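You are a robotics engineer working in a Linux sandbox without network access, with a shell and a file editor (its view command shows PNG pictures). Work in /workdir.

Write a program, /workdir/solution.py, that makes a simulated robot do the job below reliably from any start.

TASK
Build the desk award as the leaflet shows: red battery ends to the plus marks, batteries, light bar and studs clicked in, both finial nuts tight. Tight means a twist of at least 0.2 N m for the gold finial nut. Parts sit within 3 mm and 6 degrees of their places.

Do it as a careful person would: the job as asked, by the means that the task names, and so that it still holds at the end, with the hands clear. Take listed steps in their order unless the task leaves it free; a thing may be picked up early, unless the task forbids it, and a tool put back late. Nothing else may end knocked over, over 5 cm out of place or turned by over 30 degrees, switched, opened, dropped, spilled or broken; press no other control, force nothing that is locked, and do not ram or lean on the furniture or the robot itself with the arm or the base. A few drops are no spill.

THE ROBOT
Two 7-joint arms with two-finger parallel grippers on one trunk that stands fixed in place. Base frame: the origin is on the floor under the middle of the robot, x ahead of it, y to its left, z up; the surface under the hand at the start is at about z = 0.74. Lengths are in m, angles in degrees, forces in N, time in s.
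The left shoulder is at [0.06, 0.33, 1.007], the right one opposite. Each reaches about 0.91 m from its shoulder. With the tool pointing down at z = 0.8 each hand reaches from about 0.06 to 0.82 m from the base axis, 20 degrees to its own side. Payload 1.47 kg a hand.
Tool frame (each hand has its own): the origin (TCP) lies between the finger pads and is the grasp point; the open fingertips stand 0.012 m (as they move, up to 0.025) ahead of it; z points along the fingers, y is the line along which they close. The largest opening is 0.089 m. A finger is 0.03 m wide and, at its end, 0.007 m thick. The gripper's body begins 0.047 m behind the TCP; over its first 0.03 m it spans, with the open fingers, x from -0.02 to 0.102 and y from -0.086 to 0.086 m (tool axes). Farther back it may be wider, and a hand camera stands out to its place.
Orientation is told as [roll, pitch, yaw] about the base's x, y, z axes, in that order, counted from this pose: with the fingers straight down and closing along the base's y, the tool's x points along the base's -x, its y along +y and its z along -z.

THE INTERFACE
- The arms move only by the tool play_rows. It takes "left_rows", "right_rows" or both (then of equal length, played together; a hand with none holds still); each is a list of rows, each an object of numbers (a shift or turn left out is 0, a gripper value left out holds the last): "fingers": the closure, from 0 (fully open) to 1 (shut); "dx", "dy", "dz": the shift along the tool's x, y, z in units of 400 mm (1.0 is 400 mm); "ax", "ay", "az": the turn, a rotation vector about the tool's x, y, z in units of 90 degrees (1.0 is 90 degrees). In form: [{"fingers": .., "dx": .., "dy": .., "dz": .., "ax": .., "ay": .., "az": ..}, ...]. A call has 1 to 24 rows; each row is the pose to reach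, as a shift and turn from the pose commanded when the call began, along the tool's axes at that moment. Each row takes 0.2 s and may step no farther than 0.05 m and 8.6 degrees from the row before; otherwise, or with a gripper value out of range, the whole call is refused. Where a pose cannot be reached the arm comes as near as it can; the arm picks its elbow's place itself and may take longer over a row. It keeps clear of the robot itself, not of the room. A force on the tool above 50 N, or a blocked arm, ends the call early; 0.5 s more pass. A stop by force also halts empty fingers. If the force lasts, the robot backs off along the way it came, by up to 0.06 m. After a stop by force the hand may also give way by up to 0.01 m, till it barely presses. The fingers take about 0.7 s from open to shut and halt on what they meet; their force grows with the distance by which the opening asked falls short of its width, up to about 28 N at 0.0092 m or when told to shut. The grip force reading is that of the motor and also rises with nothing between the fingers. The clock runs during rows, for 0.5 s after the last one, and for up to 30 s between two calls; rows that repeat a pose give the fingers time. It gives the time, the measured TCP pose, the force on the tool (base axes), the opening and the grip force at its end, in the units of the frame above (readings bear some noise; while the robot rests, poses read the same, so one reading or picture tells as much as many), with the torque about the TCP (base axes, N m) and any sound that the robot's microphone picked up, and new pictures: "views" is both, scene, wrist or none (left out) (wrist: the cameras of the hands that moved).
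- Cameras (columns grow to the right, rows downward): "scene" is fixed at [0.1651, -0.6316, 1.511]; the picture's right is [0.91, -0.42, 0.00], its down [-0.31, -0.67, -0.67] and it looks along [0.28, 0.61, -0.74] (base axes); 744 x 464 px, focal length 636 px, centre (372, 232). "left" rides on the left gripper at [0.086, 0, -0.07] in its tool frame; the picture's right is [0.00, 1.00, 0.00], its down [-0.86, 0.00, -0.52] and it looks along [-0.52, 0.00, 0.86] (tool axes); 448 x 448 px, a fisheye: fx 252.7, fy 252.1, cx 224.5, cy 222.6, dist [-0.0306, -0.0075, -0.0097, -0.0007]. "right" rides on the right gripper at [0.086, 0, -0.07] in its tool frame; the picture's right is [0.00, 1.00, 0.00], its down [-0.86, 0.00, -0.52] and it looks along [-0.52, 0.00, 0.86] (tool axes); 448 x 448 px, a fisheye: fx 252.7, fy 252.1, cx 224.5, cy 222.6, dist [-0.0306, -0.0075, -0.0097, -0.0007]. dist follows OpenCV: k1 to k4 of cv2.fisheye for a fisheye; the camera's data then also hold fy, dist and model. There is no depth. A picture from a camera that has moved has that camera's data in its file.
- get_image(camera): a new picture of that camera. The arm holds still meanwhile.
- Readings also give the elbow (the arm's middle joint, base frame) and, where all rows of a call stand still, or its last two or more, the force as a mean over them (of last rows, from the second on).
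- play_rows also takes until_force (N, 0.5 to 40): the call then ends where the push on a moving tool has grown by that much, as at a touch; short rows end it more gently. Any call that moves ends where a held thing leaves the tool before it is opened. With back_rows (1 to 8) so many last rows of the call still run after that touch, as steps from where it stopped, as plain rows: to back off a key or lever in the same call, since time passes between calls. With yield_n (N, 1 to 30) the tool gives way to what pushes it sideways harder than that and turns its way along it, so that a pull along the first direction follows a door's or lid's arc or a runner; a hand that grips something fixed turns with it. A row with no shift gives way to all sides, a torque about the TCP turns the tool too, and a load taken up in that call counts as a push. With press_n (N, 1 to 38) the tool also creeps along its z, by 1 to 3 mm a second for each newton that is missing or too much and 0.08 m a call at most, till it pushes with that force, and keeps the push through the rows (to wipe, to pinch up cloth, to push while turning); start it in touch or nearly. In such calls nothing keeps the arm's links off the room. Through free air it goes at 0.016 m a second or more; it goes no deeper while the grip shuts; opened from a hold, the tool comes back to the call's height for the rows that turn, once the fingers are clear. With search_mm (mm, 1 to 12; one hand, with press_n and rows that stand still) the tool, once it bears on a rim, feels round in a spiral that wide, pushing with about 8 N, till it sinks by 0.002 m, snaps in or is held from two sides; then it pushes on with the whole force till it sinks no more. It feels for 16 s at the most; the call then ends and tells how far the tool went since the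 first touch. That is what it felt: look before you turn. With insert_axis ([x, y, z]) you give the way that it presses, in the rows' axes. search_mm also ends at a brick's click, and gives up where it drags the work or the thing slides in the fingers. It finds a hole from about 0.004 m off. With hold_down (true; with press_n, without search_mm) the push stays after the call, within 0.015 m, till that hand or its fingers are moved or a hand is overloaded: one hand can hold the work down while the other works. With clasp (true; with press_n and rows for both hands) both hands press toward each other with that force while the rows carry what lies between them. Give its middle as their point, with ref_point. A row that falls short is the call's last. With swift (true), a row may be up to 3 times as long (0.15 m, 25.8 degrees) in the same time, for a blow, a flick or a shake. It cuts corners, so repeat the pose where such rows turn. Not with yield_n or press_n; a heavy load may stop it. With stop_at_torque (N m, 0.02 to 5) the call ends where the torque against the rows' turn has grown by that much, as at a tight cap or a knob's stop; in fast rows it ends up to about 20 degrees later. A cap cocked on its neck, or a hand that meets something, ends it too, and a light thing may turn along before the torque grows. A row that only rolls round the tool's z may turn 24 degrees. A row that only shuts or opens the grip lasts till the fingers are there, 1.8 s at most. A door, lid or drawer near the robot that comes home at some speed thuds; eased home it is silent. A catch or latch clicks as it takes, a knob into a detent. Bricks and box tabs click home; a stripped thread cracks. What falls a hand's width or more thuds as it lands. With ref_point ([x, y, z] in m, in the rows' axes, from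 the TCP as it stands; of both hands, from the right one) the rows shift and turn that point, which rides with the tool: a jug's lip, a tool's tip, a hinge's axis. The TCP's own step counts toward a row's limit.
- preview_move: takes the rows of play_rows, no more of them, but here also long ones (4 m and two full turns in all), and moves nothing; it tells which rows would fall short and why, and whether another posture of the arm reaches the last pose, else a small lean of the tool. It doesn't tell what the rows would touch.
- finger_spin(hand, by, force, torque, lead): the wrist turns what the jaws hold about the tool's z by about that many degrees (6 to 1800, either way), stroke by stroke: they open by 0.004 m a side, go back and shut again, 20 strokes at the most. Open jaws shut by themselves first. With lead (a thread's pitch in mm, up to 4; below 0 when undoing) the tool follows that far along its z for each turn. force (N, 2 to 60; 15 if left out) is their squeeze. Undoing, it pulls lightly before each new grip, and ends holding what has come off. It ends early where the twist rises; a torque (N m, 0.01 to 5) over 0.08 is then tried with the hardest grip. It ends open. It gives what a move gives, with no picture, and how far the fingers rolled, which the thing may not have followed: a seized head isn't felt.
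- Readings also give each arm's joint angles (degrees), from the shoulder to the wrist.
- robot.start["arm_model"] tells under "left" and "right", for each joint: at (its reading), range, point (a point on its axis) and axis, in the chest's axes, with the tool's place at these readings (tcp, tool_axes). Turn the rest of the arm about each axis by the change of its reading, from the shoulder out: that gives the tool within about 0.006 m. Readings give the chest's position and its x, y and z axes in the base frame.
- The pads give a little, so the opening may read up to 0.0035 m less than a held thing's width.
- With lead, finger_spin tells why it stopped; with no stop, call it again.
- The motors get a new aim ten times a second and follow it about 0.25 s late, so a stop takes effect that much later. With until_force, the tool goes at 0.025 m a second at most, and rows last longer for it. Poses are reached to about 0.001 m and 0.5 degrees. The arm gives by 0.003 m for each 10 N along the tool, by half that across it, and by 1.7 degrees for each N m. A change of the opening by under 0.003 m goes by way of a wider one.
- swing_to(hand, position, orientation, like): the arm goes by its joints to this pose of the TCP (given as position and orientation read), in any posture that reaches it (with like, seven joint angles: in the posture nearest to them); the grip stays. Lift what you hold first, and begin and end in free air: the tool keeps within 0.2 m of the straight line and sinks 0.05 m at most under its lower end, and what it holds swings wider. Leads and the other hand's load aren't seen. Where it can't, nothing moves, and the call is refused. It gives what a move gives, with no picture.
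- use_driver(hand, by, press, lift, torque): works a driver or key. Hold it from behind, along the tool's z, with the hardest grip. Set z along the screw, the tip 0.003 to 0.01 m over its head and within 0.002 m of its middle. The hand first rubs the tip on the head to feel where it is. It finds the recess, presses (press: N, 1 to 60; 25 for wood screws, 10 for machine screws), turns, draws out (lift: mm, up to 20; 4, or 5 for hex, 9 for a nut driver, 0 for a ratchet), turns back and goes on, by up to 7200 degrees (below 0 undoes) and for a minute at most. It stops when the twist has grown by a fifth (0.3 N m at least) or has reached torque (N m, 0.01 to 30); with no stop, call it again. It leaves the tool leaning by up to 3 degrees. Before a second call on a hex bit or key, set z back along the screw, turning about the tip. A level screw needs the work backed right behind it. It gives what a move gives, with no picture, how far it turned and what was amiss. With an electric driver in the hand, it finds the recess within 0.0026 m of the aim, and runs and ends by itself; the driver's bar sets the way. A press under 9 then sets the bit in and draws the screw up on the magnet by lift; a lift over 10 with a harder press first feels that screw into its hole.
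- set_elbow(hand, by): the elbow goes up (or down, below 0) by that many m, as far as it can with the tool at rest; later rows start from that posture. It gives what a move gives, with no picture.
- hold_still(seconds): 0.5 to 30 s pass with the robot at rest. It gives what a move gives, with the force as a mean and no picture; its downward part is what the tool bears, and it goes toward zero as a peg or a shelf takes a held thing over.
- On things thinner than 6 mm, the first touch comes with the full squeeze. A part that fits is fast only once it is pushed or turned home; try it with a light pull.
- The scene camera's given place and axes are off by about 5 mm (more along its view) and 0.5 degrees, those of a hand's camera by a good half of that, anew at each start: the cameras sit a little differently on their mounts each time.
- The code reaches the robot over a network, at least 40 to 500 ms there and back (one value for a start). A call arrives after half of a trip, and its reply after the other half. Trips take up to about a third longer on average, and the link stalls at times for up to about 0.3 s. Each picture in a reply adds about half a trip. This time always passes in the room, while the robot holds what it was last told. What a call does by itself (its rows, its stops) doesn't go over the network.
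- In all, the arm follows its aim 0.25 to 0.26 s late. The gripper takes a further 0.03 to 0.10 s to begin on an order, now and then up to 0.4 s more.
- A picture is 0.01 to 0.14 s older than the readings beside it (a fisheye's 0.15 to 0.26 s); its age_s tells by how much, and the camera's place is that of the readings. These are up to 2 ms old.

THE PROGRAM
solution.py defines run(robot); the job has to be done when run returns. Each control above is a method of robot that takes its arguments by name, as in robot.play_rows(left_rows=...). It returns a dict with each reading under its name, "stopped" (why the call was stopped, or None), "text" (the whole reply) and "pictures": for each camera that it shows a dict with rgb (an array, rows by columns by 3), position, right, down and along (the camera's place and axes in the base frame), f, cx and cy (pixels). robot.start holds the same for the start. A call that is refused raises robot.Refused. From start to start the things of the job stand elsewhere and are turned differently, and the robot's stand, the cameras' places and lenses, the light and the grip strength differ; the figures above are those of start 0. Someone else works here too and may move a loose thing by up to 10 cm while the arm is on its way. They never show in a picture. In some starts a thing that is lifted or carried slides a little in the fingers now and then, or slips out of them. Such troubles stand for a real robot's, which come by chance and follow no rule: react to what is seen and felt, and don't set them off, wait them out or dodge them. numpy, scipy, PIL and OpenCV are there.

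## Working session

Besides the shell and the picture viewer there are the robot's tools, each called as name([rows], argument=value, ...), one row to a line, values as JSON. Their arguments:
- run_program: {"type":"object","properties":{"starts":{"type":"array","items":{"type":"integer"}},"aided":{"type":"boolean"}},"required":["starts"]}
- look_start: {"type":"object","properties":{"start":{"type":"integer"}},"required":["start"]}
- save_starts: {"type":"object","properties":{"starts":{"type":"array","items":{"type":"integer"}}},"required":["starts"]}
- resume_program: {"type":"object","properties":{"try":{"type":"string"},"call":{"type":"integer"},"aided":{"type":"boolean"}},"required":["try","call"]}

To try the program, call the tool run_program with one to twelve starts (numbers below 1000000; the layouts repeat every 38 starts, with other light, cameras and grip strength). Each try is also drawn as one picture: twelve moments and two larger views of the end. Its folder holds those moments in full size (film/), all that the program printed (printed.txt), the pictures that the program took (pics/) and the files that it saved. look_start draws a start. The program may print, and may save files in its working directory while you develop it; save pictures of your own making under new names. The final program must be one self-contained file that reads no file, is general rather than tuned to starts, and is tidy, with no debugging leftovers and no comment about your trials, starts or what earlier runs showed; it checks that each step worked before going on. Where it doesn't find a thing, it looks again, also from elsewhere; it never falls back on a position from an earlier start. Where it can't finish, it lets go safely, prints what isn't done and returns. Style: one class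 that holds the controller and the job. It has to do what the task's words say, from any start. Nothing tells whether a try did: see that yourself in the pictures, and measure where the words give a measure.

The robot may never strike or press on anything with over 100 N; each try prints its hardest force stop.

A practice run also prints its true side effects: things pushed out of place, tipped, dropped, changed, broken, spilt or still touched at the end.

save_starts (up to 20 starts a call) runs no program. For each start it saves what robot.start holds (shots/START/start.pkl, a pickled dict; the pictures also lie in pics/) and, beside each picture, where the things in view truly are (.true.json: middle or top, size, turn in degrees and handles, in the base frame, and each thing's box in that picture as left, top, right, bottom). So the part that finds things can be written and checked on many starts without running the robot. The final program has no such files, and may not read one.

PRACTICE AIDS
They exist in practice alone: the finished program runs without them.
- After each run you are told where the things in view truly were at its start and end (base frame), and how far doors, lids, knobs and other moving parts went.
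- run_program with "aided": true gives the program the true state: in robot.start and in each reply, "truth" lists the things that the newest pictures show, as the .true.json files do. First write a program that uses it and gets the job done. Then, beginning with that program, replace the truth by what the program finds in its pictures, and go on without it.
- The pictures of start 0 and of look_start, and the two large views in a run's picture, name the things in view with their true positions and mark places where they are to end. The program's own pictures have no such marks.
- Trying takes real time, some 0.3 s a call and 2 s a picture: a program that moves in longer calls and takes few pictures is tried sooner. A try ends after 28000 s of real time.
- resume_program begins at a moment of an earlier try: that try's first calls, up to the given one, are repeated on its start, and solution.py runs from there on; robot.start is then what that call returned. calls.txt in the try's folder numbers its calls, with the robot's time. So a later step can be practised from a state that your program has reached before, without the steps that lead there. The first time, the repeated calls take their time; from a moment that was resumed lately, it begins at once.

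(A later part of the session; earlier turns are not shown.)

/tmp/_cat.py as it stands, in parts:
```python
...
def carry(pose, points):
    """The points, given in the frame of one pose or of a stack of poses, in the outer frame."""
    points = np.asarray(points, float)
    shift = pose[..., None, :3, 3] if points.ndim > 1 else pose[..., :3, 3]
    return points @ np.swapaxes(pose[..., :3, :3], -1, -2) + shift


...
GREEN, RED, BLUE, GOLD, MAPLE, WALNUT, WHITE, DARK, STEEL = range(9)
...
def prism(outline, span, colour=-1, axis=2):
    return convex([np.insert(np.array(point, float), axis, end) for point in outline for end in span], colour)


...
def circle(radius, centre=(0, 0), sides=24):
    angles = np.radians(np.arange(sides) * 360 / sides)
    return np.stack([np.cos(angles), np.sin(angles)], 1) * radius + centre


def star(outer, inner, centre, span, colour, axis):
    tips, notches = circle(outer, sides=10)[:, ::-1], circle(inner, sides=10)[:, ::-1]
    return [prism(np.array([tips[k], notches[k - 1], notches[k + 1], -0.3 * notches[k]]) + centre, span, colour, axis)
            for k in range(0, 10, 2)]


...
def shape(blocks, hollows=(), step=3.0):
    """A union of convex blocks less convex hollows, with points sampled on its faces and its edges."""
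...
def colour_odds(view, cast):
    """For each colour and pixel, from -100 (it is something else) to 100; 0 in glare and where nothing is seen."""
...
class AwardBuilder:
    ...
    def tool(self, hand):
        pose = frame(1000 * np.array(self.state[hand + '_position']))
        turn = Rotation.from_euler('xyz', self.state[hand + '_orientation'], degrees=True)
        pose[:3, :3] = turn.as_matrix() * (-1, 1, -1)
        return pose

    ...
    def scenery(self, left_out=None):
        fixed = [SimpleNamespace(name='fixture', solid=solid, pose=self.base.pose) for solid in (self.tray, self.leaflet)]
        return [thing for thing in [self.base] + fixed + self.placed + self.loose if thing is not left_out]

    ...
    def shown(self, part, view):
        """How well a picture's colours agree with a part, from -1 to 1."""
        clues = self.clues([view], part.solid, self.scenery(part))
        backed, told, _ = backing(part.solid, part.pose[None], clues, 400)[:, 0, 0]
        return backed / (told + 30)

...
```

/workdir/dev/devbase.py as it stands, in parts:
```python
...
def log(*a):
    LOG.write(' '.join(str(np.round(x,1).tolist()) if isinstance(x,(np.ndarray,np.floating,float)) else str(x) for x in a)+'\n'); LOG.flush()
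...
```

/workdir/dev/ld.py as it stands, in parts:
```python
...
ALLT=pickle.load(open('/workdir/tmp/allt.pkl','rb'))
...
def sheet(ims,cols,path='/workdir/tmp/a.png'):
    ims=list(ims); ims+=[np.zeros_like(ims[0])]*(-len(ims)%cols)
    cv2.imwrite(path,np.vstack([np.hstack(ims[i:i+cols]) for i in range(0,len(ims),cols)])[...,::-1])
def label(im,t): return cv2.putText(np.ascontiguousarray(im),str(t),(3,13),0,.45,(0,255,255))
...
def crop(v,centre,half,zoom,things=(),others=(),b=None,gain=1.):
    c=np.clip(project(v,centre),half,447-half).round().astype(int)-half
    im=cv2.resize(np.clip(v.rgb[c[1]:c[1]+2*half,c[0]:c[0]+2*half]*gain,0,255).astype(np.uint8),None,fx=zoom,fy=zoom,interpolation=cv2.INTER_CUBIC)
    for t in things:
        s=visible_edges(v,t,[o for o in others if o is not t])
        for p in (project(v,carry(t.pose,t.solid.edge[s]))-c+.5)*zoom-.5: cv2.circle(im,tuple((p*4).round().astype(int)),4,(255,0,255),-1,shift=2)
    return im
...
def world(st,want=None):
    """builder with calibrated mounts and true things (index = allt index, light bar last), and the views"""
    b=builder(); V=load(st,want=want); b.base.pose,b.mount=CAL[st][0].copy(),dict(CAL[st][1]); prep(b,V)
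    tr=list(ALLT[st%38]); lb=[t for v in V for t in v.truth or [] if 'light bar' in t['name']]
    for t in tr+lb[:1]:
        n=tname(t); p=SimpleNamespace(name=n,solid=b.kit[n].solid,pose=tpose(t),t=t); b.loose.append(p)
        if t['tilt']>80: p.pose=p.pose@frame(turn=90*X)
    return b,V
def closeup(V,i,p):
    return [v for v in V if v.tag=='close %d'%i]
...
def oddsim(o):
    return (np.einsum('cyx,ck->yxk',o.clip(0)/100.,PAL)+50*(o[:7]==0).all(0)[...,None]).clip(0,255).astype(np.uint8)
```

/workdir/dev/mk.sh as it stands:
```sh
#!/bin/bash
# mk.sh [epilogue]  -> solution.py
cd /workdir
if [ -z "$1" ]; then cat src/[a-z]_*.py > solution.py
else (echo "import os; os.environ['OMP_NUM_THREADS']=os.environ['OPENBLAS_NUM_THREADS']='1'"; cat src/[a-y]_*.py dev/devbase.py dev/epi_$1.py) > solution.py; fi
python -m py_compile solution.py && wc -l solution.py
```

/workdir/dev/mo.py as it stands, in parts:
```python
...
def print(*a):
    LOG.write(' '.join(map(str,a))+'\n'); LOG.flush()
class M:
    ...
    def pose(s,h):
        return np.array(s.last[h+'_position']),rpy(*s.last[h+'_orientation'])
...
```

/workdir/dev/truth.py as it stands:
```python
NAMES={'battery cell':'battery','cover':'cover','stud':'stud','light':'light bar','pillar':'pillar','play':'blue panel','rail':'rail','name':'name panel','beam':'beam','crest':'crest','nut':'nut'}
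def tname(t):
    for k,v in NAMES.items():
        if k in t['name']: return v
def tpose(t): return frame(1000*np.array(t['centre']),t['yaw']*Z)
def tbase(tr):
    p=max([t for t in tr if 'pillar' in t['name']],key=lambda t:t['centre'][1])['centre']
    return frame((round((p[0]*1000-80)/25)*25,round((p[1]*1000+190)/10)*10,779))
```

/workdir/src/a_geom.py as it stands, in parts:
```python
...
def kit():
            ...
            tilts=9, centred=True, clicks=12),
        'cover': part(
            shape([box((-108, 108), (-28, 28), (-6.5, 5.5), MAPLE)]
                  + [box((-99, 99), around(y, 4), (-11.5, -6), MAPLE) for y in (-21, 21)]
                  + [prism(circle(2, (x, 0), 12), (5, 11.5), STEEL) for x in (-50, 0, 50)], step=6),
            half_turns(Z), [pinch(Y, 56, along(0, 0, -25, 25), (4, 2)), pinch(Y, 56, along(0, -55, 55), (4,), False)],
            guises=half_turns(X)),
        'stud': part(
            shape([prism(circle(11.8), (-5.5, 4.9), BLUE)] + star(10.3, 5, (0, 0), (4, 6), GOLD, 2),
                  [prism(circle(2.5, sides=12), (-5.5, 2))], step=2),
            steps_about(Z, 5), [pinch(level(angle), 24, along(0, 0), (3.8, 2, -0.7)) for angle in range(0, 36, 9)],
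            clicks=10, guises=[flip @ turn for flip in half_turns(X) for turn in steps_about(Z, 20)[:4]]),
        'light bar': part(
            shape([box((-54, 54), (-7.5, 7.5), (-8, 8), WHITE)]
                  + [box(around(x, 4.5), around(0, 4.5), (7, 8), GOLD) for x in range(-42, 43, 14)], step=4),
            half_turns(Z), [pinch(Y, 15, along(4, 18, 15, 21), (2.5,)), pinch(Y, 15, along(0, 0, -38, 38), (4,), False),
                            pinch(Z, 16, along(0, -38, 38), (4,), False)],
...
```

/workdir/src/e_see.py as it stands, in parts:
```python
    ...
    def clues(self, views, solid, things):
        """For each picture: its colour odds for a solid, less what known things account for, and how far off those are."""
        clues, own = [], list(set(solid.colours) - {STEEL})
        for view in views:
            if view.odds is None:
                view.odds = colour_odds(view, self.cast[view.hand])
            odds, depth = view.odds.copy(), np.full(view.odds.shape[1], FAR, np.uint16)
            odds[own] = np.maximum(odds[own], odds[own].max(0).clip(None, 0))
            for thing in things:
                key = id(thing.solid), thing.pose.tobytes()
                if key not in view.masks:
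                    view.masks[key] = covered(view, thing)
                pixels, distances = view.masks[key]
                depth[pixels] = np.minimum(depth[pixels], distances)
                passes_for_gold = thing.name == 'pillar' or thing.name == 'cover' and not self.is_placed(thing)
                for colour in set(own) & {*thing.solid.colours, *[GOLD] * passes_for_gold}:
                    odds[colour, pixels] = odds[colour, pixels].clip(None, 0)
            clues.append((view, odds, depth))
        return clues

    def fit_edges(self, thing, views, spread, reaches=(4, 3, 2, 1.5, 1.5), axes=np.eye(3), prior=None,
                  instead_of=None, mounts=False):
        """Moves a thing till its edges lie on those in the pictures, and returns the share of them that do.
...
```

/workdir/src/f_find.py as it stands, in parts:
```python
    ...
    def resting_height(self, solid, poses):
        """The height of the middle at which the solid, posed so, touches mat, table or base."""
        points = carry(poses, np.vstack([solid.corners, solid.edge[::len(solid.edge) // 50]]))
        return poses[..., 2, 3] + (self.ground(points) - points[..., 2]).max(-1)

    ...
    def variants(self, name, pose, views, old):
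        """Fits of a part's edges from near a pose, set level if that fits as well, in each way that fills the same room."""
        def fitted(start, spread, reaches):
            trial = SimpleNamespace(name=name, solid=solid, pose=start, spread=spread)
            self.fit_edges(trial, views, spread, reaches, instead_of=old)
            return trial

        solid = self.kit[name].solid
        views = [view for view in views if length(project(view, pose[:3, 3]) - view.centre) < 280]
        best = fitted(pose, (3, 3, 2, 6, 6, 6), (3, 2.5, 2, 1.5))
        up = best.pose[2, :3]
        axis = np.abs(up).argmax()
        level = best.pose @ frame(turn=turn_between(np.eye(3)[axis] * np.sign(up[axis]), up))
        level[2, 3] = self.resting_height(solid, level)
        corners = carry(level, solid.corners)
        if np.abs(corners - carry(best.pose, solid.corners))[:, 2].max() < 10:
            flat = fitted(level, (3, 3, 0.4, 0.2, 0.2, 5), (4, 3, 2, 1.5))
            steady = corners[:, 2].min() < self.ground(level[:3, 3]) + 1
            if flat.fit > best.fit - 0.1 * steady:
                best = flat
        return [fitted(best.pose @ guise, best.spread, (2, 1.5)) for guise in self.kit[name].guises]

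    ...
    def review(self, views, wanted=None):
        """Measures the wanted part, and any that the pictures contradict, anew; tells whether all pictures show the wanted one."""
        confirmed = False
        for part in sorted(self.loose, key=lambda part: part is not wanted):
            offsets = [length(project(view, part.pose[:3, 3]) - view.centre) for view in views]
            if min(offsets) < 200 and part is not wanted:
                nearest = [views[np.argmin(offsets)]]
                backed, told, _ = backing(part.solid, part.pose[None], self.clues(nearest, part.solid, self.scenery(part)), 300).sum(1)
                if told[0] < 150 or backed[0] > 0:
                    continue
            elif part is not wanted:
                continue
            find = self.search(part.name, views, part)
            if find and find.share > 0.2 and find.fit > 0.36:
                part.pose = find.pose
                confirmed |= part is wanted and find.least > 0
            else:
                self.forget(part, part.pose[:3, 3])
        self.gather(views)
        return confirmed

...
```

```bash
cd /workdir && cat > /tmp/v.py <<'E'
exec(open('/workdir/dev/ld.py').read())
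ims=[]
for st,n in ((52,'stud'),(64,'stud'),(64,'nut'),(58,'name panel'),(49,'name panel'),(41,'stud'),(50,'name panel'),(72,'stud')):
    b,V=world(st); c=[]
    for i,p in enumerate(b.loose):
        U=closeup(V,i,p)
        if p.name==n and len(U)==2: c.append((min(b.shown(p,v) for v in U) if st not in(41,72) else -p.t['tilt'] if st==72 else p.t['tilt'],i))
    i=min(c)[1]; p=b.loose[i]; U=closeup(V,i,p); h=40 if n!='name panel' else 80
    for v in U:
        o=colour_odds(v,b.cast[v.hand]).reshape(9,448,448)
        w=SimpleNamespace(**v.__dict__); w.rgb=oddsim(o)
        ims+=[label(crop(v,p.pose[:3,3],h,80//h*1.25,[p] if st==41 else [],b.scenery()),st),crop(w,p.pose[:3,3],h,80//h*1.25)][:2 if v is U[1] else 1]
sheet(ims,6)
E
timeout 200 python /tmp/v.py
```

```text
(no output)
```

View /workdir/tmp/a.png

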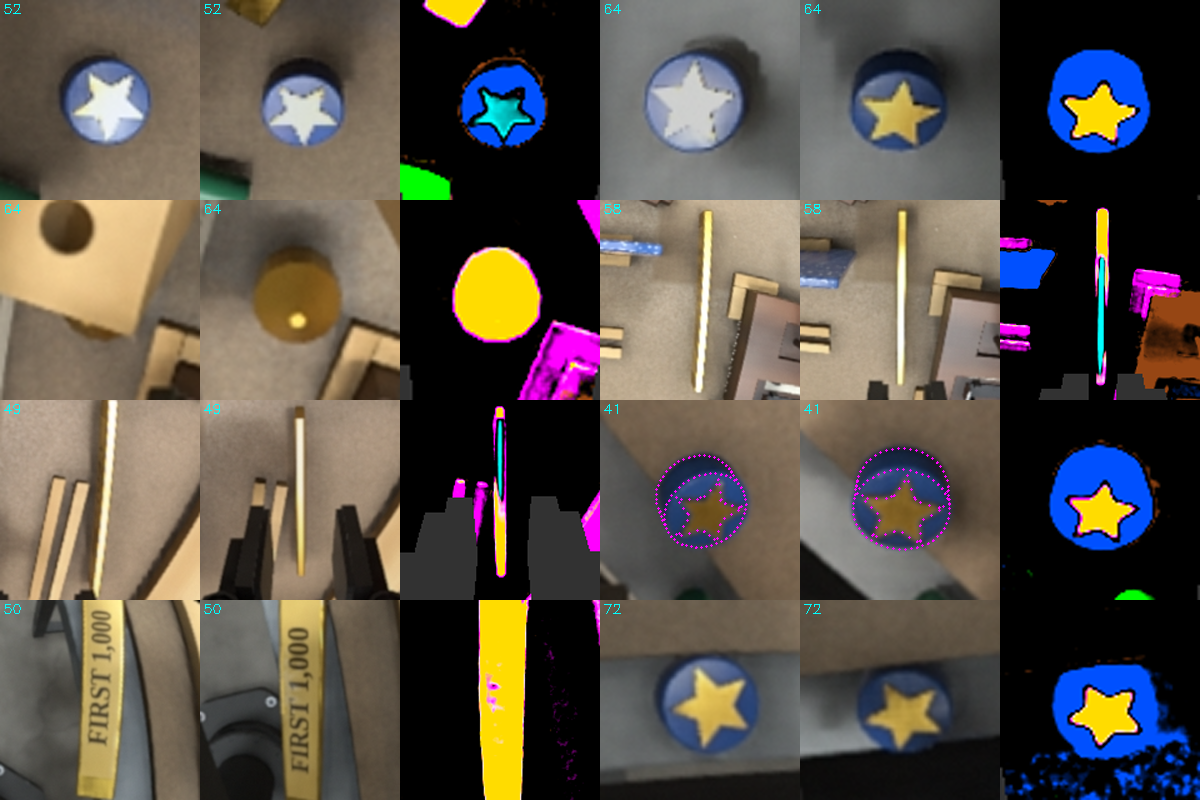

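```bash
cd /workdir && python - <<'E'
p='src/e_see.py'; s=open(p).read()
s=s.replace("            odds[own] = np.maximum(odds[own], odds[own].max(0).clip(None, 0))","            odds[own] = np.maximum(odds[own], odds[own + [WHITE] * (GOLD in own)].max(0).clip(None, 0))")
open(p,'w').write(s)
p='src/f_find.py'; s=open(p).read()
s=s.replace("""        if np.abs(corners - carry(best.pose, solid.corners))[:, 2].max() < 10:""","""        apart = np.abs(corners - carry(best.pose, solid.corners))[:, 2].max()
        if apart < 10:""")
s=s.replace("if flat.fit > best.fit - 0.1 * steady:","if flat.fit > best.fit - steady * (0.3 if apart < 4 else 0.1):")
s=s.replace("flat = fitted(level, (3, 3, 0.4, 0.2, 0.2, 5), (4, 3, 2, 1.5))","flat = fitted(level, (3, 3, 0.15, 0.1, 0.1, 5), (4, 3, 2, 1.5))")
s=s.replace("if find and find.share > 0.2 and find.fit > 0.36:","if find and find.share > 0.1 and find.share + find.fit > 0.65:")
open(p,'w').write(s)
E
cat > /tmp/v.py <<'E'
exec(open('/workdir/dev/ld.py').read())
D=[]
for st in range(38,76,2):
    b,V=world(st,want=lambda d:d['tag']=='survey' or d['tag'].startswith('close'))
    for i,p in enumerate(b.loose):
        U=closeup(V,i,p)
        if p.name=='stud' and len(U)==2 and p.t['tilt']==0:
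            for v in U: v.odds=None
            D.append((p.pose.copy(),b.resting_height(p.solid,p.pose)-5.5,[SimpleNamespace(**{**v.__dict__,'rgb':v.rgb}) for v in U]))
D=D[:36]; b.scenery=lambda *a:[]
def ev(r,top,sz,o,inn):
    so=shape([prism(circle(r),(-5.5,top),BLUE)]+star(o,inn,(0,0),(top-1,sz),GOLD,2),step=2); F=[];Zs=[]
    for P,z,U in D:
        t=SimpleNamespace(solid=so,pose=P.copy()); t.pose[2,3]=z+5.5
        F.append(b.fit_edges(t,U,(2,2,.05,.05,.05,5),(4,3,2,1.5))); b.fit_edges(t,U,(2,2,3,.05,.05,5),(2,1.5,1.5)); Zs.append(t.pose[2,3]-z-5.5)
    return np.round([np.mean(F),np.mean(Zs),np.std(Zs)],3)
x=[11.8,4.9,6,10.3,5]; print(len(D),x,ev(*x))
for k,ds in ((0,(.3,)),(1,(-.7,.7)),(2,(-.5,.7)),(3,(-.5,.5)),(4,(-.4,.4))):
    for d in ds:
        y=list(x); y[k]+=d; print(np.round(y,1),ev(*y),flush=True)
print(ALLT[0][[tname(t) for t in ALLT[0]].index('stud')])
E
timeout 400 python /tmp/v.py
```

```text
36 [11.8, 4.9, 6, 10.3, 5] [0.798 1.184 0.379]
[12.1  4.9  6.  10.3  5. ] [0.765 0.984 0.372]
[11.8  4.2  6.  10.3  5. ] [0.747 1.532 0.448]
[11.8  5.6  6.  10.3  5. ] [0.837 0.742 0.342]
[11.8  4.9  5.5 10.3  5. ] [0.783 1.227 0.451]
[11.8  4.9  6.7 10.3  5. ] [0.823 0.952 0.346]
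[11.8  4.9  6.   9.8  5. ] [0.797 1.193 0.383]
[11.8  4.9  6.  10.8  5. ] [0.799 1.204 0.372]
[11.8  4.9  6.  10.3  4.6] [0.772 1.219 0.366]
[11.8  4.9  6.  10.3  5.4] [0.784 0.974 0.46 ]
{'name': 'blue star stud', 'centre': [0.301, -0.226, 0.754], 'size': [0.024, 0.024, 0.011], 'yaw': -127.0, 'tilt': 0, 'foot_top_z': [0.749, 0.76], 'box': [-26, 114, -22, 123]}
```

```bash
cd /workdir && cat > /tmp/v.py <<'E'
exec(open('/workdir/dev/ld.py').read())
import collections
Zs=collections.defaultdict(list)
for st in range(38,76,2):
    b,V=world(st,want=lambda d:d['tag']=='survey' or d['tag'].startswith('close'))
    for i,p in enumerate(b.loose):
        U=closeup(V,i,p)
        if len(U)==2 and (p.t['tilt']==0 or p.name=='battery' and p.t['centre'][2] in(.756,.747)):
            z=p.pose[2,3]=b.resting_height(p.solid,p.pose); P=p.pose.copy()
            b.fit_edges(p,U,(2,2,.05,.05,.05,3),(4,3,2,1.5)); f=b.fit_edges(p,U,(2,2,3,.05,.05,5),(2,1.5,1.5))
            Zs[p.name].append([p.pose[2,3]-z,*((p.pose-P)[:3,3]@U[1].tool[:3,:2]),f])
for n,z in Zs.items(): print(n,len(z),np.median(z,0).round(2),(1.48*np.median(np.abs(z-np.median(z,0)),0)).round(2))
E
timeout 400 python /tmp/v.py
```

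```text
cover 15 [-0.75 -0.45  0.6   0.72] [0.25 0.8  1.21 0.05]
pillar 19 [0.37 0.36 0.43 0.73] [0.3  0.46 0.89 0.04]
rail 19 [ 0.73 -0.38 -0.09  0.79] [1.21 0.66 0.52 0.06]
name panel 18 [-0.33 -0.62  0.12  0.62] [0.92 0.57 0.4  0.1 ]
beam 19 [0.54 0.21 0.02 0.81] [0.33 1.11 0.82 0.07]
battery 53 [ 0.23 -0.03  0.07  0.81] [0.52 0.97 0.94 0.07]
stud 50 [1.21 0.13 0.3  0.88] [0.3  0.53 0.89 0.04]
nut 35 [0.44 0.19 0.17 0.87] [0.39 0.9  0.85 0.05]
```

```bash
cd /workdir && sed -i 's/shape(\[prism(circle(11.8), (-5.5, 4.9), BLUE)\] + star(10.3, 5, (0, 0), (4, 6), GOLD, 2),/shape([prism(circle(11.8), (-5.5, 5.7), BLUE)] + star(10.3, 5.1, (0, 0), (4, 6.6), GOLD, 2),/' src/a_geom.py && grep -n 'circle(11.8)' src/a_geom.py && dev/mk.sh job
```

```text
210:            shape([prism(circle(11.8), (-5.5, 5.7), BLUE)] + star(10.3, 5.1, (0, 0), (4, 6.6), GOLD, 2),
1572 solution.py
```

run_program(starts=[0,31,107], aided=true)

```text
start 0: the program ran to its end; ended at 290 s after 99 calls; force stops 0; side effects: none; picture: runs/013_start0/film.png
truly, at the start (base frame, m): maple battery cover middle [0.293, 0.403, 0.76], turned 89.0 degrees; grooved maple pillar middle [0.555, -0.06, 0.809], turned -90.0 degrees; grooved maple pillar middle [0.555, -0.13, 0.809], turned 90.0 degrees; blue play panel middle [0.549, 0.38, 0.784], turned -90.0 degrees; walnut middle rail middle [0.399, 0.365, 0.755], turned -134.0 degrees; gold name panel middle [0.48, 0.38, 0.759], turned -90.0 degrees; walnut top beam middle [0.353, 0.13, 0.756], turned -90.0 degrees; gold star crest middle [0.5, -0.2, 0.78], turned -90.0 degrees; green battery cell middle [0.255, -0.166, 0.747], turned -84.0 degrees; green battery cell middle [0.423, -0.056, 0.756], turned 24.0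 degrees; green battery cell middle [0.426, -0.287, 0.747], turned 161.0 degrees; blue star stud middle [0.301, -0.226, 0.754], turned -127.0 degrees; blue star stud middle [0.534, -0.019, 0.754], turned -111.0 degrees; blue star stud middle [0.522, -0.297, 0.745], turned 18.0 degrees; gold finial nut middle [0.321, -0.289, 0.754], turned -167.0 degrees; gold finial nut middle [0.48, -0.048, 0.763], turned -118.0 degrees
truly, at the end (base frame, m): maple battery cover middle [0.293, 0.403, 0.76], turned 89.0 degrees; grooved maple pillar middle [0.555, -0.06, 0.809], turned -90.0 degrees; grooved maple pillar middle [0.555, -0.13, 0.809], turned 90.0 degrees; blue play panel middle [0.549, 0.38, 0.784], turned -90.0 degrees; walnut middle rail middle [0.399, 0.365, 0.755], turned -134.0 degrees; gold name panel middle [0.48, 0.38, 0.759], turned -90.0 degrees; walnut top beam middle [0.353, 0.13, 0.756], turned -90.0 degrees; gold star crest middle [0.5, -0.2, 0.78], turned -90.0 degrees; green battery cell middle [0.355, -0.151, 0.756], turned -60.0 degrees; green battery cell middle [0.449, 0.187, 0.77], turned -90.0 degrees; green battery cell middle [0.449, 0.13, 0.77], turned -90.0 degrees; blue star stud middle [0.301, -0.226, 0.754], turned -127.0 degrees; blue star stud middle [0.534, -0.019, 0.754], turned -111.0 degrees; blue star stud middle [0.522, -0.297, 0.745], turned 18.0 degrees; gold finial nut middle [0.321, -0.289, 0.754], turned -167.0 degrees; gold finial nut middle [0.48, -0.048, 0.763], turned -118.0 degrees
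Stopped: the left arm falls short. Not done: battery, cover, stud, stud, stud, light bar, pillar, pillar, blue panel, rail, name panel, beam, crest, nut, nut.

start 31: the program ran to its end; ended at 828 s after 353 calls; force stops 0; side effects: none; picture: runs/013_start31/film.png
truly, at the start (base frame, m): maple battery cover middle [0.27, 0.28, 0.76], turned -90.0 degrees; grooved maple pillar middle [0.505, -0.16, 0.809], turned -90.0 degrees; grooved maple pillar middle [0.505, -0.23, 0.809], turned 90.0 degrees; blue play panel middle [0.499, 0.28, 0.784], turned -90.0 degrees; walnut middle rail middle [0.334, 0.345, 0.755], turned -100.0 degrees; gold name panel middle [0.557, 0.339, 0.759], turned -77.0 degrees; walnut top beam middle [0.303, 0.03, 0.756], turned -90.0 degrees; gold star crest middle [0.45, -0.3, 0.78], turned -90.0 degrees; green battery cell middle [0.376, -0.219, 0.756], turned -48.0 degrees; green battery cell middle [0.514, -0.301, 0.756], turned -100.0 degrees; green battery cell middle [0.357, -0.316, 0.756], turned -105.0 degrees; blue star stud middle [0.357, -0.131, 0.754], turned 23.0 degrees; blue star stud middle [0.318, -0.218, 0.754], turned -18.0 degrees; blue star stud middle [0.534, -0.37, 0.745], turned 134.0 degrees; gold finial nut middle [0.238, -0.377, 0.754], turned 28.0 degrees; gold finial nut middle [0.247, 0.0, 0.763], turned 27.0 degrees
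truly, at the end (base frame, m): maple battery cover middle [0.399, 0.03, 0.785], turned -90.0 degrees; grooved maple pillar middle [0.457, 0.105, 0.834], turned -90.0 degrees; grooved maple pillar middle [0.456, -0.046, 0.834], turned 89.0 degrees; blue play panel middle [0.456, 0.03, 0.824], turned -90.0 degrees; walnut middle rail middle [0.457, 0.029, 0.865], turned 90.0 degrees; gold name panel middle [0.456, 0.028, 0.882], turned -90.0 degrees; walnut top beam middle [0.303, 0.03, 0.756], turned -90.0 degrees; gold star crest middle [0.45, -0.3, 0.78], turned -90.0 degrees; blue star stud middle [0.398, -0.02, 0.797], turned 54.0 degrees; blue star stud middle [0.399, 0.08, 0.797], turned -89.0 degrees; blue star stud middle [0.399, 0.03, 0.797], turned -169.0 degrees; gold finial nut middle [0.238, -0.377, 0.754], turned 28.0 degrees; gold finial nut middle [0.247, 0.0, 0.763], turned 27.0 degrees; white light bar middle [0.456, 0.03, 0.781], turned -90.0 degrees
Stopped: no way to take the name panel. Not done: name panel, beam, crest, nut, nut.

start 107: the program ran to its end; ended at 136 s after 38 calls; force stops 0; side effects: none; picture: runs/013_start107/film.png
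truly, at the start (base frame, m): maple battery cover middle [0.27, 0.28, 0.76], turned -90.0 degrees; grooved maple pillar middle [0.505, -0.16, 0.809], turned -90.0 degrees; grooved maple pillar middle [0.505, -0.23, 0.809], turned 90.0 degrees; blue play panel middle [0.499, 0.28, 0.784], turned -90.0 degrees; walnut middle rail middle [0.334, 0.345, 0.755], turned -100.0 degrees; gold name panel middle [0.557, 0.339, 0.759], turned -77.0 degrees; walnut top beam middle [0.303, 0.03, 0.756], turned -90.0 degrees; gold star crest middle [0.45, -0.3, 0.78], turned -90.0 degrees; green battery cell middle [0.376, -0.219, 0.756], turned -48.0 degrees; green battery cell middle [0.514, -0.301, 0.756], turned -100.0 degrees; green battery cell middle [0.357, -0.316, 0.756], turned -105.0 degrees; blue star stud middle [0.357, -0.131, 0.754], turned 23.0 degrees; blue star stud middle [0.318, -0.218, 0.754], turned -18.0 degrees; blue star stud middle [0.534, -0.37, 0.745], turned 134.0 degrees; gold finial nut middle [0.238, -0.377, 0.754], turned 28.0 degrees; gold finial nut middle [0.247, 0.0, 0.763], turned 27.0 degrees
truly, at the end (base frame, m): maple battery cover middle [0.27, 0.28, 0.76], turned -90.0 degrees; grooved maple pillar middle [0.505, -0.16, 0.809], turned -90.0 degrees; grooved maple pillar middle [0.505, -0.23, 0.809], turned 90.0 degrees; blue play panel middle [0.499, 0.28, 0.784], turned -90.0 degrees; walnut middle rail middle [0.334, 0.345, 0.755], turned -100.0 degrees; gold name panel middle [0.557, 0.339, 0.759], turned -77.0 degrees; walnut top beam middle [0.303, 0.03, 0.756], turned -90.0 degrees; gold star crest middle [0.45, -0.3, 0.78], turned -90.0 degrees; green battery cell middle [0.376, -0.219, 0.756], turned -48.0 degrees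; green battery cell middle [0.514, -0.301, 0.756], turned -100.0 degrees; green battery cell middle [0.357, -0.316, 0.756], turned -105.0 degrees; blue star stud middle [0.357, -0.131, 0.754], turned 23.0 degrees; blue star stud middle [0.318, -0.218, 0.754], turned -18.0 degrees; blue star stud middle [0.534, -0.37, 0.745], turned 134.0 degrees; gold finial nut middle [0.238, -0.377, 0.754], turned 28.0 degrees; gold finial nut middle [0.247, 0.0, 0.763], turned 27.0 degrees
Stopped: the left arm falls short. Not done: battery, battery, battery, cover, stud, stud, stud, light bar, pillar, pillar, blue panel, rail, name panel, beam, crest, nut, nut.
```

```bash
cd /workdir; grep -v found runs/013_start31/log.txt | cut -c1-170; echo; tail -12 runs/013_start107/log.txt | cut -c1-300; echo; tail -22 runs/013_start0/log.txt | cut -c1-300
```

```text
STEP battery 0 t82 c24 v16 cpu26
  re battery d[0.4,-0.4,-0.0] y-48 t0 s0.92 f0.79 l0.91 err[0.9,1.0,-0.0] ty-48,0 v18
  plan left fit 0.2 [377.0,-218.0,756.0] > [400.0,31.0,770.0] lean [0.0,0.0] head [-48.0,-90.0] grip [0.0,0.0,21.0] [32, 23]
  held w14.1 [0.2,0.0,0.2] t124 c34 v19
  gauge firm[-0.1,-0.1,0.0] 0.33 slip[-0.3,-0.3,-0.2] 0.31 col[3.8,-5.1,2.8]  err[-0.5,-0.5,0.1] ty-90,1 v19
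  sink [-0.2,-0.1,4.4] F [1.0,-1.0,-2.0] c40
   >> 41  snap
  press 12  [-0.3,-0.4,0.1] F [-5.0,3.0,10.0] c41
  check [1.0,-0.1,0.3] [-0.0,-0.0,1.0] f0.66 s0.77 TRUE[-0.7,-0.9,0.5] y-90 t1 v22
STEP battery 57 t141 c44 v22 cpu27
  re battery d[-0.3,0.8,0.0] y-105 t0 s0.90 f0.78 l0.88 err[0.1,1.8,0.0] ty-105,0 v24
  plan right fit 1.7 [357.0,-314.0,756.0] > [400.0,88.0,770.0] lean [8.0,10.0] head [75.0,90.0] grip [3.0,0.0,21.0] [32, 23]
  held w14.3 [-0.4,0.0,0.8] t159 c51 v25
  gauge firm[-0.1,-0.1,-0.1] 0.71 slip[-0.2,-0.2,-1.1] 0.70 col[-0.7,1.8,8.0]  err[1.1,0.2,1.0] ty-90,4 v25
  sink [0.2,0.4,5.0] F [-1.0,-0.0,-1.0] c54
   >> 55  snap
  press 12  [-0.2,0.5,1.1] F [-5.0,-6.0,11.0] c55
  check [-0.1,-0.1,0.7] [-1.0,0.0,1.0] f0.61 s0.83 TRUE[-0.7,-0.9,1.5] y-90 t4 v28
STEP battery -57 t175 c58 v28 cpu28
  re battery d[0.0,0.8,-0.0] y-100 t0 s0.85 f0.83 l0.85 err[0.5,2.0,-0.0] ty-100,0 v30
  plan right fit 6.9 [515.0,-299.0,756.0] > [400.0,-26.0,770.0] lean [8.0,14.0] head [-100.0,-89.0] grip [3.0,0.0,22.0] [32, 19]
  held w13.9 [-0.3,0.0,0.2] t196 c66 v31
  gauge firm[0.1,0.1,0.0] 0.62 slip[0.3,0.1,0.0] 0.57 col[1.6,0.8,3.1]  err[-1.5,-0.5,0.9] ty-90,13 v31
  sink [0.0,0.7,5.0] F [-0.0,0.0,-0.0] c69
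   >> 70  snap
  press 12  [0.0,0.6,-0.0] F [-5.0,-3.0,13.0] c70
  check [-0.6,0.4,0.4] [-0.0,0.0,-0.0] f0.60 s0.64 TRUE[-0.7,-0.9,0.5] y-90 t13 v34
STEP cover 0 t211 c73 v34 cpu30
  re cover d[0.7,0.6,0.1] y-89 t0 s0.89 f0.75 l0.97 err[1.4,1.4,0.4] ty-90,0 v36
  plan left fit 2.2 [271.0,281.0,760.0] > [400.0,31.0,786.0] lean [0.0,0.0] head [-90.0,-90.0] grip [-25.0,0.0,18.0] [74, 65]
  held w56.0 [0.5,0.0,0.8] t230 c81 v37
  gauge firm[0.1,0.1,-0.1] 0.42 slip[0.2,-2.0,-1.8] 0.37 col[1.4,-5.3,-2.4]  err[-0.7,0.3,0.8] ty-90,1 v37
  sink [-0.4,-0.5,3.1] F [-1.0,1.0,1.0] c87
  gauge firm[-0.0,-0.1,-0.1] 0.52 slip[0.0,-0.9,0.2] 0.54 col[1.0,-1.7,0.2]  err[-1.4,-0.3,0.3] ty-90,0 v38
   >> 89  row 7 (left hand): it sank and bears again, or is held from two sides
  press 10 {'search_mm': 3} [-1.2,1.0,-2.3] F [-0.0,1.0,1.0] c89
  sink [-1.2,1.0,-2.3] F [1.0,-0.0,-1.0] c90
  check [0.1,0.8,-0.7] [0.0,1.0,-0.0] f0.85 s0.99 TRUE[-1.7,0.1,-0.5] y-90 t0 v41
STEP stud 0 t256 c93 v41 cpu31
  re stud d[0.2,1.0,0.0] y-154 t0 s0.64 f0.78 l0.87 err[0.5,1.6,0.5] ty134,0 v43
  plan right fit 1.9 [535.0,-368.0,746.0] > [400.0,32.0,797.0] lean [0.0,0.0] head [-10.0,-18.0] grip [0.0,0.0,23.0] [42, 33]
  SETBACK the fingers meet something on their way to the stud t271 c98 v43
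  re stud d[-74.2,-30.6,-0.0] y-171 t0 s0.69 f0.89 l0.81 err[0.3,1.1,0.5] ty115,0 v45
  plan right fit 1.8 [460.0,-399.0,745.0] > [400.0,32.0,797.0] lean [0.0,0.0] head [-10.0,72.0] grip [0.0,0.0,23.0] [42, 33]
  held w24.1 [0.2,0.0,-0.4] t288 c107 v46
  gauge firm[0.4,0.4,0.0] 0.63 slip[-0.1,1.1,-0.2] 0.62 col[1.8,-1.4,6.7]  err[0.7,-0.3,-0.0] ty-164,1 v46
  sink [0.1,0.8,5.3] F [-0.0,-0.0,1.0] c113
  press 10  [1.2,2.5,4.2] F [-1.0,0.0,9.0] c114
  gauge firm[0.0,0.0,-0.1] 0.40 slip[-0.1,-0.2,-2.8] 0.51 col[-2.0,1.9,5.2] SLID err[0.4,0.0,1.3] ty-166,8 v47
   >> 116 row 7 (right hand): it sank and bears again, or is held from two sides snap
  press 10 {'search_mm': 3} [-0.2,-1.1,-1.6] F [-1.0,1.0,-1.0] c116
  sink [-0.3,-1.0,-1.7] F [-1.0,-1.0,-0.0] c117
  check [-0.5,-0.3,-0.2] [-1.0,-0.0,-1.0] f0.75 s0.71 TRUE[-0.7,-0.9,0.5] y-169 t0 v50
STEP stud 50 t314 c120 v50 cpu35
  re stud d[-0.7,0.9,-0.1] y-161 t0 s0.78 f0.97 l0.85 err[-0.2,1.7,0.5] ty-18,0 v52
  plan right fit 1.9 [318.0,-216.0,754.0] > [400.0,82.0,797.0] lean [0.0,0.0] head [108.0,36.0] grip [0.0,0.0,23.0] [42, 33]
  held w23.8 [-0.1,0.0,0.8] t328 c126 v53
  gauge firm[-0.0,-0.0,0.1] 0.30 slip[0.2,-1.7,1.4] 0.33 col[1.6,-3.5,7.5]  err[1.5,-0.4,-0.0] ty-89,0 v53
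   >> 132  6 (right hand): the force on the tool changed by as much as was asked snap
  sink [-0.4,-0.2,3.5] F [0.0,0.0,-1.0] c132
  check [-0.7,-0.0,0.3] [0.0,-0.0,0.0] f0.87 s0.73 TRUE[-0.7,-0.9,0.5] y-89 t0 v56
STEP stud -50 t343 c135 v56 cpu38
  re stud d[1.0,0.2,-0.1] y-49 t0 s0.75 f0.87 l0.82 err[1.6,0.8,0.5] ty23,0 v58
  plan left fit 4.0 [359.0,-130.0,755.0] > [400.0,-18.0,797.0] lean [8.0,8.0] head [-85.0,-54.0] grip [1.0,-3.0,25.0] [42, 33]
  held w24.0 [0.5,0.0,-0.1] t366 c145 v59
  gauge firm[-0.0,-0.0,0.0] 0.24 slip[-0.1,0.2,1.4] 0.28 col[-7.0,8.0,-2.5]  err[-0.4,0.1,-0.6] ty54,0 v59
  sink [0.3,-0.1,6.1] F [-1.0,-1.0,0.0] c151
  press 10  [0.8,-1.0,5.9] F [-2.0,2.0,10.0] c152
  gauge firm[0.1,0.1,0.0] 0.27 slip[0.2,0.3,1.4] 0.29 col[-4.2,5.7,-3.4]  err[-0.2,-0.3,-0.4] ty54,0 v60
   >> 154  row 7 (left hand): it sank and bears again, or is held from two sides snap
  press 10 {'search_mm': 3} [-1.9,-0.9,0.0] F [0.0,-1.0,1.0] c154
  sink [-2.0,-0.9,0.0] F [0.0,-0.0,0.0] c155
  check [-0.4,-0.1,0.3] [0.0,-0.0,0.0] f0.84 s0.79 TRUE[-1.7,0.1,0.5] y54 t0 v63
STEP light bar 0 t388 c158 v63 cpu39
  re light bar d[-0.6,0.1,-0.0] y178 t0 s0.76 f0.86 l0.86  v65
  re name panel d[-0.8,2.3,-0.1] y-77 t5 s0.28 f0.61 l-0.31 err[-0.2,3.7,0.4] ty-77,0 v65
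  plan left fit 3.3 [527.0,189.0,757.0] > [457.0,31.0,781.0] lean [0.0,6.0] head [-2.0,-90.0] grip [18.0,0.0,26.0] [33, 24]
  held w15.1 [-0.1,0.0,0.1] t406 c168 v66
  gauge firm[-0.1,-0.1,-0.0] 0.18 slip[-0.1,-1.0,0.1] 0.32 col[-0.1,-1.5,0.5] SLID  v66
  sink [-1.0,-0.8,5.5] F [-1.0,-1.0,1.0] c175
  check [0.9,0.8,0.7] [1.0,-2.0,0.0] f0.94 s0.41  v69
   >> 181 w 5 (left hand): the force on the tool changed by as much as was asked snap
  check [0.3,0.2,-0.0] [0.0,-1.0,-0.0] f0.94 s0.68  v70
STEP pillar 75 t433 c183 v70 cpu41
  re pillar d[-0.1,0.0,-0.0] y-89 t0 s0.91 f0.88 l0.96 err[0.4,0.9,0.0] ty-90,0 v72
  plan left fit 0.2 [505.0,-159.0,809.0] > [457.0,106.0,834.0] lean [0.0,0.0] head [0.0,0.0] grip [0.0,0.0,51.0] [44, 35]
  held w26.0 [0.2,0.0,0.5] t447 c190 v73
  gauge firm[-0.1,-0.0,-0.1] 0.83 slip[-0.1,3.7,-1.9] 0.60 col[2.7,-2.1,-5.7]  err[0.2,-0.8,0.1] ty-91,1 v73
  sink [-0.2,-0.2,-0.2] F [-1.0,0.0,0.0] c197
  check [-0.4,0.2,-0.3] [0.0,-0.0,-0.0] f0.81 s0.75 TRUE[-0.7,-0.9,-0.0] y-90 t0 v76
STEP pillar -75 t468 c200 v76 cpu42
  re pillar d[0.5,0.1,0.0] y90 t0 s0.89 f0.80 l0.98 err[0.8,0.9,0.0] ty90,0 v78
  plan right fit 0.1 [506.0,-229.0,809.0] > [457.0,-44.0,834.0] lean [0.0,0.0] head [0.0,0.0] grip [0.0,0.0,51.0] [44, 35]
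  held w26.1 [-0.5,0.0,0.2] t486 c207 v79
  gauge firm[-0.1,-0.2,0.3] 0.37 slip[-0.3,-0.5,-0.1] 0.37 col[2.7,-2.7,-1.6]  err[0.7,-0.2,0.2] ty90,0 v79
  sink [-0.4,-0.4,4.1] F [-0.0,-0.0,0.0] c212
  gauge firm[0.1,0.0,0.0] 0.50 slip[1.1,-0.2,0.6] 0.46 col[-2.5,4.8,-0.9]  err[0.3,-0.6,-0.1] ty90,0 v80
   >> 214 row 7 (right hand): it sank and bears again, or is held from two sides
  press 10 {'search_mm': 3} [-0.4,-1.4,0.1] F [-1.0,-0.0,1.0] c214
  sink [-0.3,-1.4,0.1] F [-0.0,1.0,1.0] c215
  check [-1.1,-0.4,-0.6] [0.0,-1.0,0.0] f0.88 s0.74 TRUE[-1.7,-1.9,-0.0] y90 t0 v83
STEP blue panel 0 t512 c218 v83 cpu44
  re blue panel d[1.0,0.8,0.0] y-89 t0 s0.68 f0.58 l0.65 err[1.5,2.0,-0.0] ty-90,0 v85
  plan left fit 0.3 [501.0,282.0,784.0] > [457.0,31.0,824.0] lean [0.0,0.0] head [-90.0,-90.0] grip [0.0,0.0,38.0] [26, 17]
  held w7.5 [0.3,0.0,0.6] t532 c226 v86
  gauge firm[0.0,-0.0,-0.1] 0.34 slip[-0.1,-0.9,1.0] 0.39 col[5.0,-10.0,18.7]  err[-1.4,-0.4,0.5] ty-89,0 v86
  sink [-0.6,1.0,0.1] F [0.0,1.0,0.0] c233
  check [0.8,-0.1,0.0] [-0.0,0.0,0.0] f0.82 s0.51 TRUE[-0.7,-0.9,0.5] y-90 t0 v89
STEP rail 0 t551 c236 v89 cpu45
  re rail d[-0.5,-0.0,-0.0] y-99 t0 s0.94 f0.58 l0.97 err[0.3,1.3,0.6] ty-100,0 v91
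  plan left fit 1.1 [334.0,346.0,756.0] > [457.0,31.0,866.0] lean [0.0,0.0] head [80.0,-90.0] grip [0.0,0.0,21.0] [34, 25]
  held w16.1 [-0.1,0.0,-0.5] t567 c243 v92
  gauge firm[-0.0,-0.0,-0.0] 0.16 slip[-0.1,-0.6,-0.1] 0.21 col[-0.6,3.5,-4.1]  err[1.6,0.6,0.0] ty90,0 v92
  sink [-0.2,-0.5,30.4] F [-0.0,-0.0,-0.0] c250
   >> 251  row 7 (left hand): it sank and bears again, or is held from two sides
  press 10 {'search_mm': 3} [0.6,-2.9,-1.8] F [-1.0,0.0,1.0] c251
  sink [0.6,-2.8,-1.8] F [-0.0,1.0,1.0] c252
  check [1.6,-0.1,-0.7] [1.0,0.0,-0.0] f0.62 s0.22 TRUE[0.3,-0.9,0.5] y90 t0 v95
STEP name panel 0 t591 c255 v95 cpu46
  re name panel d[0.2,-0.4,0.1] y-77 t0 s0.60 f0.46 l0.65 err[0.0,3.3,0.5] ty-77,0 v97
  plan left fit 0.3 [557.0,342.0,759.0] > [457.0,31.0,883.0] lean [0.0,0.0] head [-77.0,-90.0] grip [0.0,0.0,20.0] [24, 15]
  held w6.2 [0.1,0.0,0.0] t604 c261 v98
  gauge firm[-0.0,-0.0,0.0] 0.20 slip[0.9,-0.9,2.0] 0.37 col[0.4,3.8,-7.7] SLID err[-3.0,-0.2,-0.0] ty-90,0 v98
   >> 267  11 (left hand): the force on the tool changed by as much as was asked pop
  sink [-0.0,-0.2,1.1] F [-1.0,0.0,0.0] c267
  check [0.6,-0.1,0.3] [1.0,0.0,-0.0] f0.66 s-0.88 TRUE[-0.7,-2.9,-0.5] y-90 t0 v101
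  SETBACK the name panel does not sit in its place t620 c270 v101
  re name panel d[-0.2,1.8,-1.0] y-90 t1 s0.23 f0.87 l-0.77 err[1.0,4.7,-0.2] ty-90,0 v103
  re name panel d[0.3,1.0,0.6] y-90 t3 s0.27 f0.75 l-0.66 err[1.3,5.7,0.4] ty-90,0 v105
  re name panel d[-0.4,1.0,0.8] y-90 t4 s0.28 f0.69 l-0.64 err[0.9,6.7,1.2] ty-90,0 v107
  re name panel d[-0.1,0.3,0.4] y-90 t3 s0.28 f0.78 l-0.75 err[0.8,7.0,1.6] ty-90,0 v109
  re name panel d[-0.3,-1.2,0.8] y-89 t4 s0.25 f0.82 l-0.79 err[0.5,5.8,2.4] ty-90,0 v111
  SETBACK the name panel is not where it was seen t653 c283 v111
  re name panel d[-0.3,-0.9,-0.1] y-89 t4 s0.26 f0.69 l-0.78 err[0.2,4.9,2.3] ty-90,0 v113
  re name panel d[0.2,-0.2,-0.3] y-89 t3 s0.29 f0.61 l-0.56 err[0.4,4.7,2.0] ty-90,0 v115
  re name panel d[0.0,0.1,0.2] y-89 t3 s0.29 f0.58 l-0.64 err[0.4,4.8,2.2] ty-90,0 v117
  re name panel d[0.6,-0.2,-1.7] y-90 t4 s0.29 f0.74 l-0.67 err[1.0,4.7,0.5] ty-90,0 v119
  re name panel d[0.1,0.9,0.2] y-90 t3 s0.25 f0.76 l-0.73 err[1.1,5.6,0.7] ty-90,0 v121
  SETBACK the name panel is not where it was seen t676 c293 v121
  re name panel d[-0.1,0.6,0.9] y-90 t3 s0.26 f0.78 l-0.67 err[1.0,6.2,1.6] ty-90,0 v123
  re name panel d[0.3,-0.2,-1.3] y-90 t3 s0.27 f0.67 l-0.74 err[1.3,6.0,0.3] ty-90,0 v125
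  re name panel d[-0.5,0.4,0.9] y-90 t3 s0.27 f0.64 l-0.64 err[0.8,6.4,1.1] ty-90,0 v127
  re name panel d[0.1,0.8,0.5] y-90 t3 s0.30 f0.72 l-0.74 err[0.9,7.2,1.6] ty-90,0 v129
  re name panel d[-0.5,-2.2,0.6] y-89 t3 s0.24 f0.80 l-0.86 err[0.4,4.9,2.2] ty-90,0 v131
  SETBACK the name panel is not where it was seen t699 c303 v131
  re name panel d[0.6,-0.2,-0.7] y-90 t3 s0.28 f0.69 l-0.69 err[1.0,4.7,1.5] ty-90,0 v133
  re name panel d[-0.1,-1.2,-0.2] y-90 t3 s0.26 f0.73 l-0.73 err[0.9,3.4,1.3] ty-90,0 v135
  re name panel d[-0.2,0.1,0.1] y-90 t4 s0.29 f0.61 l-0.54 err[0.7,3.5,1.4] ty-90,0 v137
  re name panel d[0.3,-1.1,-0.2] y-90 t3 s0.29 f0.74 l-0.44 err[1.1,2.4,1.2] ty-90,0 v139
  re name panel d[-0.1,-1.1,-0.2] y-90 t3 s0.29 f0.71 l-0.38 err[1.0,1.3,1.0] ty-90,0 v141
  SETBACK the name panel is not where it was seen t722 c313 v141
  re name panel d[0.1,-0.4,-0.0] y-90 t3 s0.31 f0.64 l0.23 err[1.1,0.9,1.0] ty-90,0 v143
  plan right fit 1.1 [457.0,29.0,883.0] > [457.0,31.0,883.0] lean [4.0,0.0] head [90.0,90.0] grip [0.0,0.0,20.0] [24, 15]
  SETBACK the name panel is not between the fingers t735 c320 v144
  re name panel d[-0.1,0.9,0.5] y-90 t3 s0.26 f0.78 l-0.79 err[0.9,1.8,1.5] ty-90,0 v146
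  re name panel d[-0.2,-0.4,0.8] y-90 t3 s0.29 f0.74 l-0.70 err[0.7,1.4,2.3] ty-90,0 v148
  re name panel d[0.1,-0.6,-0.7] y-90 t4 s0.28 f0.68 l-0.57 err[0.8,0.8,1.6] ty-90,0 v150
  re name panel d[-0.1,-1.2,-0.3] y-90 t3 s0.28 f0.72 l0.12 err[0.7,-0.5,1.3] ty-90,0 v152
  plan right fit 0.6 [457.0,28.0,883.0] > [457.0,31.0,883.0] lean [4.0,0.0] head [89.0,90.0] grip [-20.0,0.0,20.0] [24, 15]
  SETBACK the name panel is not between the fingers t762 c333 v153
  re name panel d[0.7,-1.0,0.6] y89 t0 s0.06 f0.70 l-0.80 err[1.4,-1.5,1.9] ty-90,0 v155
  MISSING ['name panel']
  over [457.0,28.0,883.0] ['name panel'] t778 c338 v155
  MISSING ['name panel']
  MISSING ['name panel']
  SETBACK no way to take the name panel t822 c352 v168
  SETBACK no way to take the name panel t822 c352 v168
  SETBACK no way to take the name panel t822 c352 v168
  SETBACK no way to take the name panel t822 c352 v168
  SETBACK no way to take the name panel t822 c352 v168
END 12 t827 c353 v168 cpu63

   >> 32  left hand out of reach, approached as far as the a=row 1 (row 1: joint 1 at its end (1 is at the shoulder); short by 0.005 m and 4.0 degrees)
  SETBACK the left arm falls short t124 c32 v16
   >> 33  left hand out of reach, approached as far as the a=row 1 (row 1: joint 1 at its end (1 is at the shoulder); short by 0.004 m and 4.0 degrees)
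  SETBACK the left arm falls short t125 c33 v16
   >> 34  left hand out of reach, approached as far as the a=row 1 (row 1: joint 1 at its end (1 is at the shoulder); short by 0.011 m and 3.0 degrees)
  SETBACK the left arm falls short t127 c34 v16
   >> 35  left hand out of reach, approached as far as the a=row 1 (row 1: joint 1 at its end (1 is at the shoulder); short by 0.013 m and 4.0 degrees)
  SETBACK the left arm falls short t128 c35 v16
   >> 36  left hand out of reach, approached as far as the a=row 1 (row 1: joint 1 at its end (1 is at the shoulder); short by 0.012 m and 4.0 degrees)
  SETBACK the left arm falls short t129 c36 v16
   >> 37  left hand out of reach, approached as far as the a=row 2 (row 2: joint 1 at its end (1 is at the shoulder); short by 0.036 m and 0.0 degrees)
END 0 t135 c38 v16 cpu27

  SETBACK the left arm falls short t244 c77 v33
   >> 79  left hand out of reach, approached as far as the a=row 3 (row 3: joint 1 at its end (1 is at the shoulder); short by 0.032 m and 0.0 degrees)
  SETBACK the left arm falls short t248 c79 v34
   >> 81  left hand out of reach, approached as far as the a=row 3 (row 3: joint 1 at its end (1 is at the shoulder); short by 0.034 m and 0.0 degrees)
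  SETBACK the left arm falls short t252 c81 v35
   >> 83  left hand out of reach, approached as far as the a=row 2 (row 2: joint 1 at its end (1 is at the shoulder); short by 0.005 m and 0.0 degrees)
  SETBACK the left arm falls short t255 c83 v36
   >> 85  left hand out of reach, approached as far as the a=row 3 (row 3: joint 1 at its end (1 is at the shoulder); short by 0.032 m and 0.0 degrees)
  SETBACK the left arm falls short t259 c85 v37
   >> 87  left hand out of reach, approached as far as the a=row 3 (row 3: joint 1 at its end (1 is at the shoulder); short by 0.035 m and 0.0 degrees)
  SETBACK the left arm falls short t263 c87 v38
   >> 89  left hand out of reach, approached as far as the a=row 2 (row 2: joint 1 at its end (1 is at the shoulder); short by 0.004 m and 0.0 degrees)
  SETBACK the left arm falls short t267 c89 v39
   >> 91  left hand out of reach, approached as far as the a=row 3 (row 3: joint 1 at its end (1 is at the shoulder); short by 0.034 m and 0.0 degrees)
  SETBACK the left arm falls short t270 c91 v40
   >> 93  left hand out of reach, approached as far as the a=row 3 (row 3: joint 1 at its end (1 is at the shoulder); short by 0.033 m and 0.0 degrees)
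  SETBACK the left arm falls short t274 c93 v41
   >> 95  left hand out of reach, approached as far as the a=row 2 (row 2: joint 1 at its end (1 is at the shoulder); short by 0.004 m and 0.0 degrees)
  SETBACK the left arm falls short t278 c95 v42
   >> 97  left hand out of reach, approached as far as the a=row 2 (row 2: joint 1 at its end (1 is at the shoulder); short by 0.004 m and 0.0 degrees)
  SETBACK the left arm falls short t282 c97 v43
END 2 t289 c99 v43 cpu30
```

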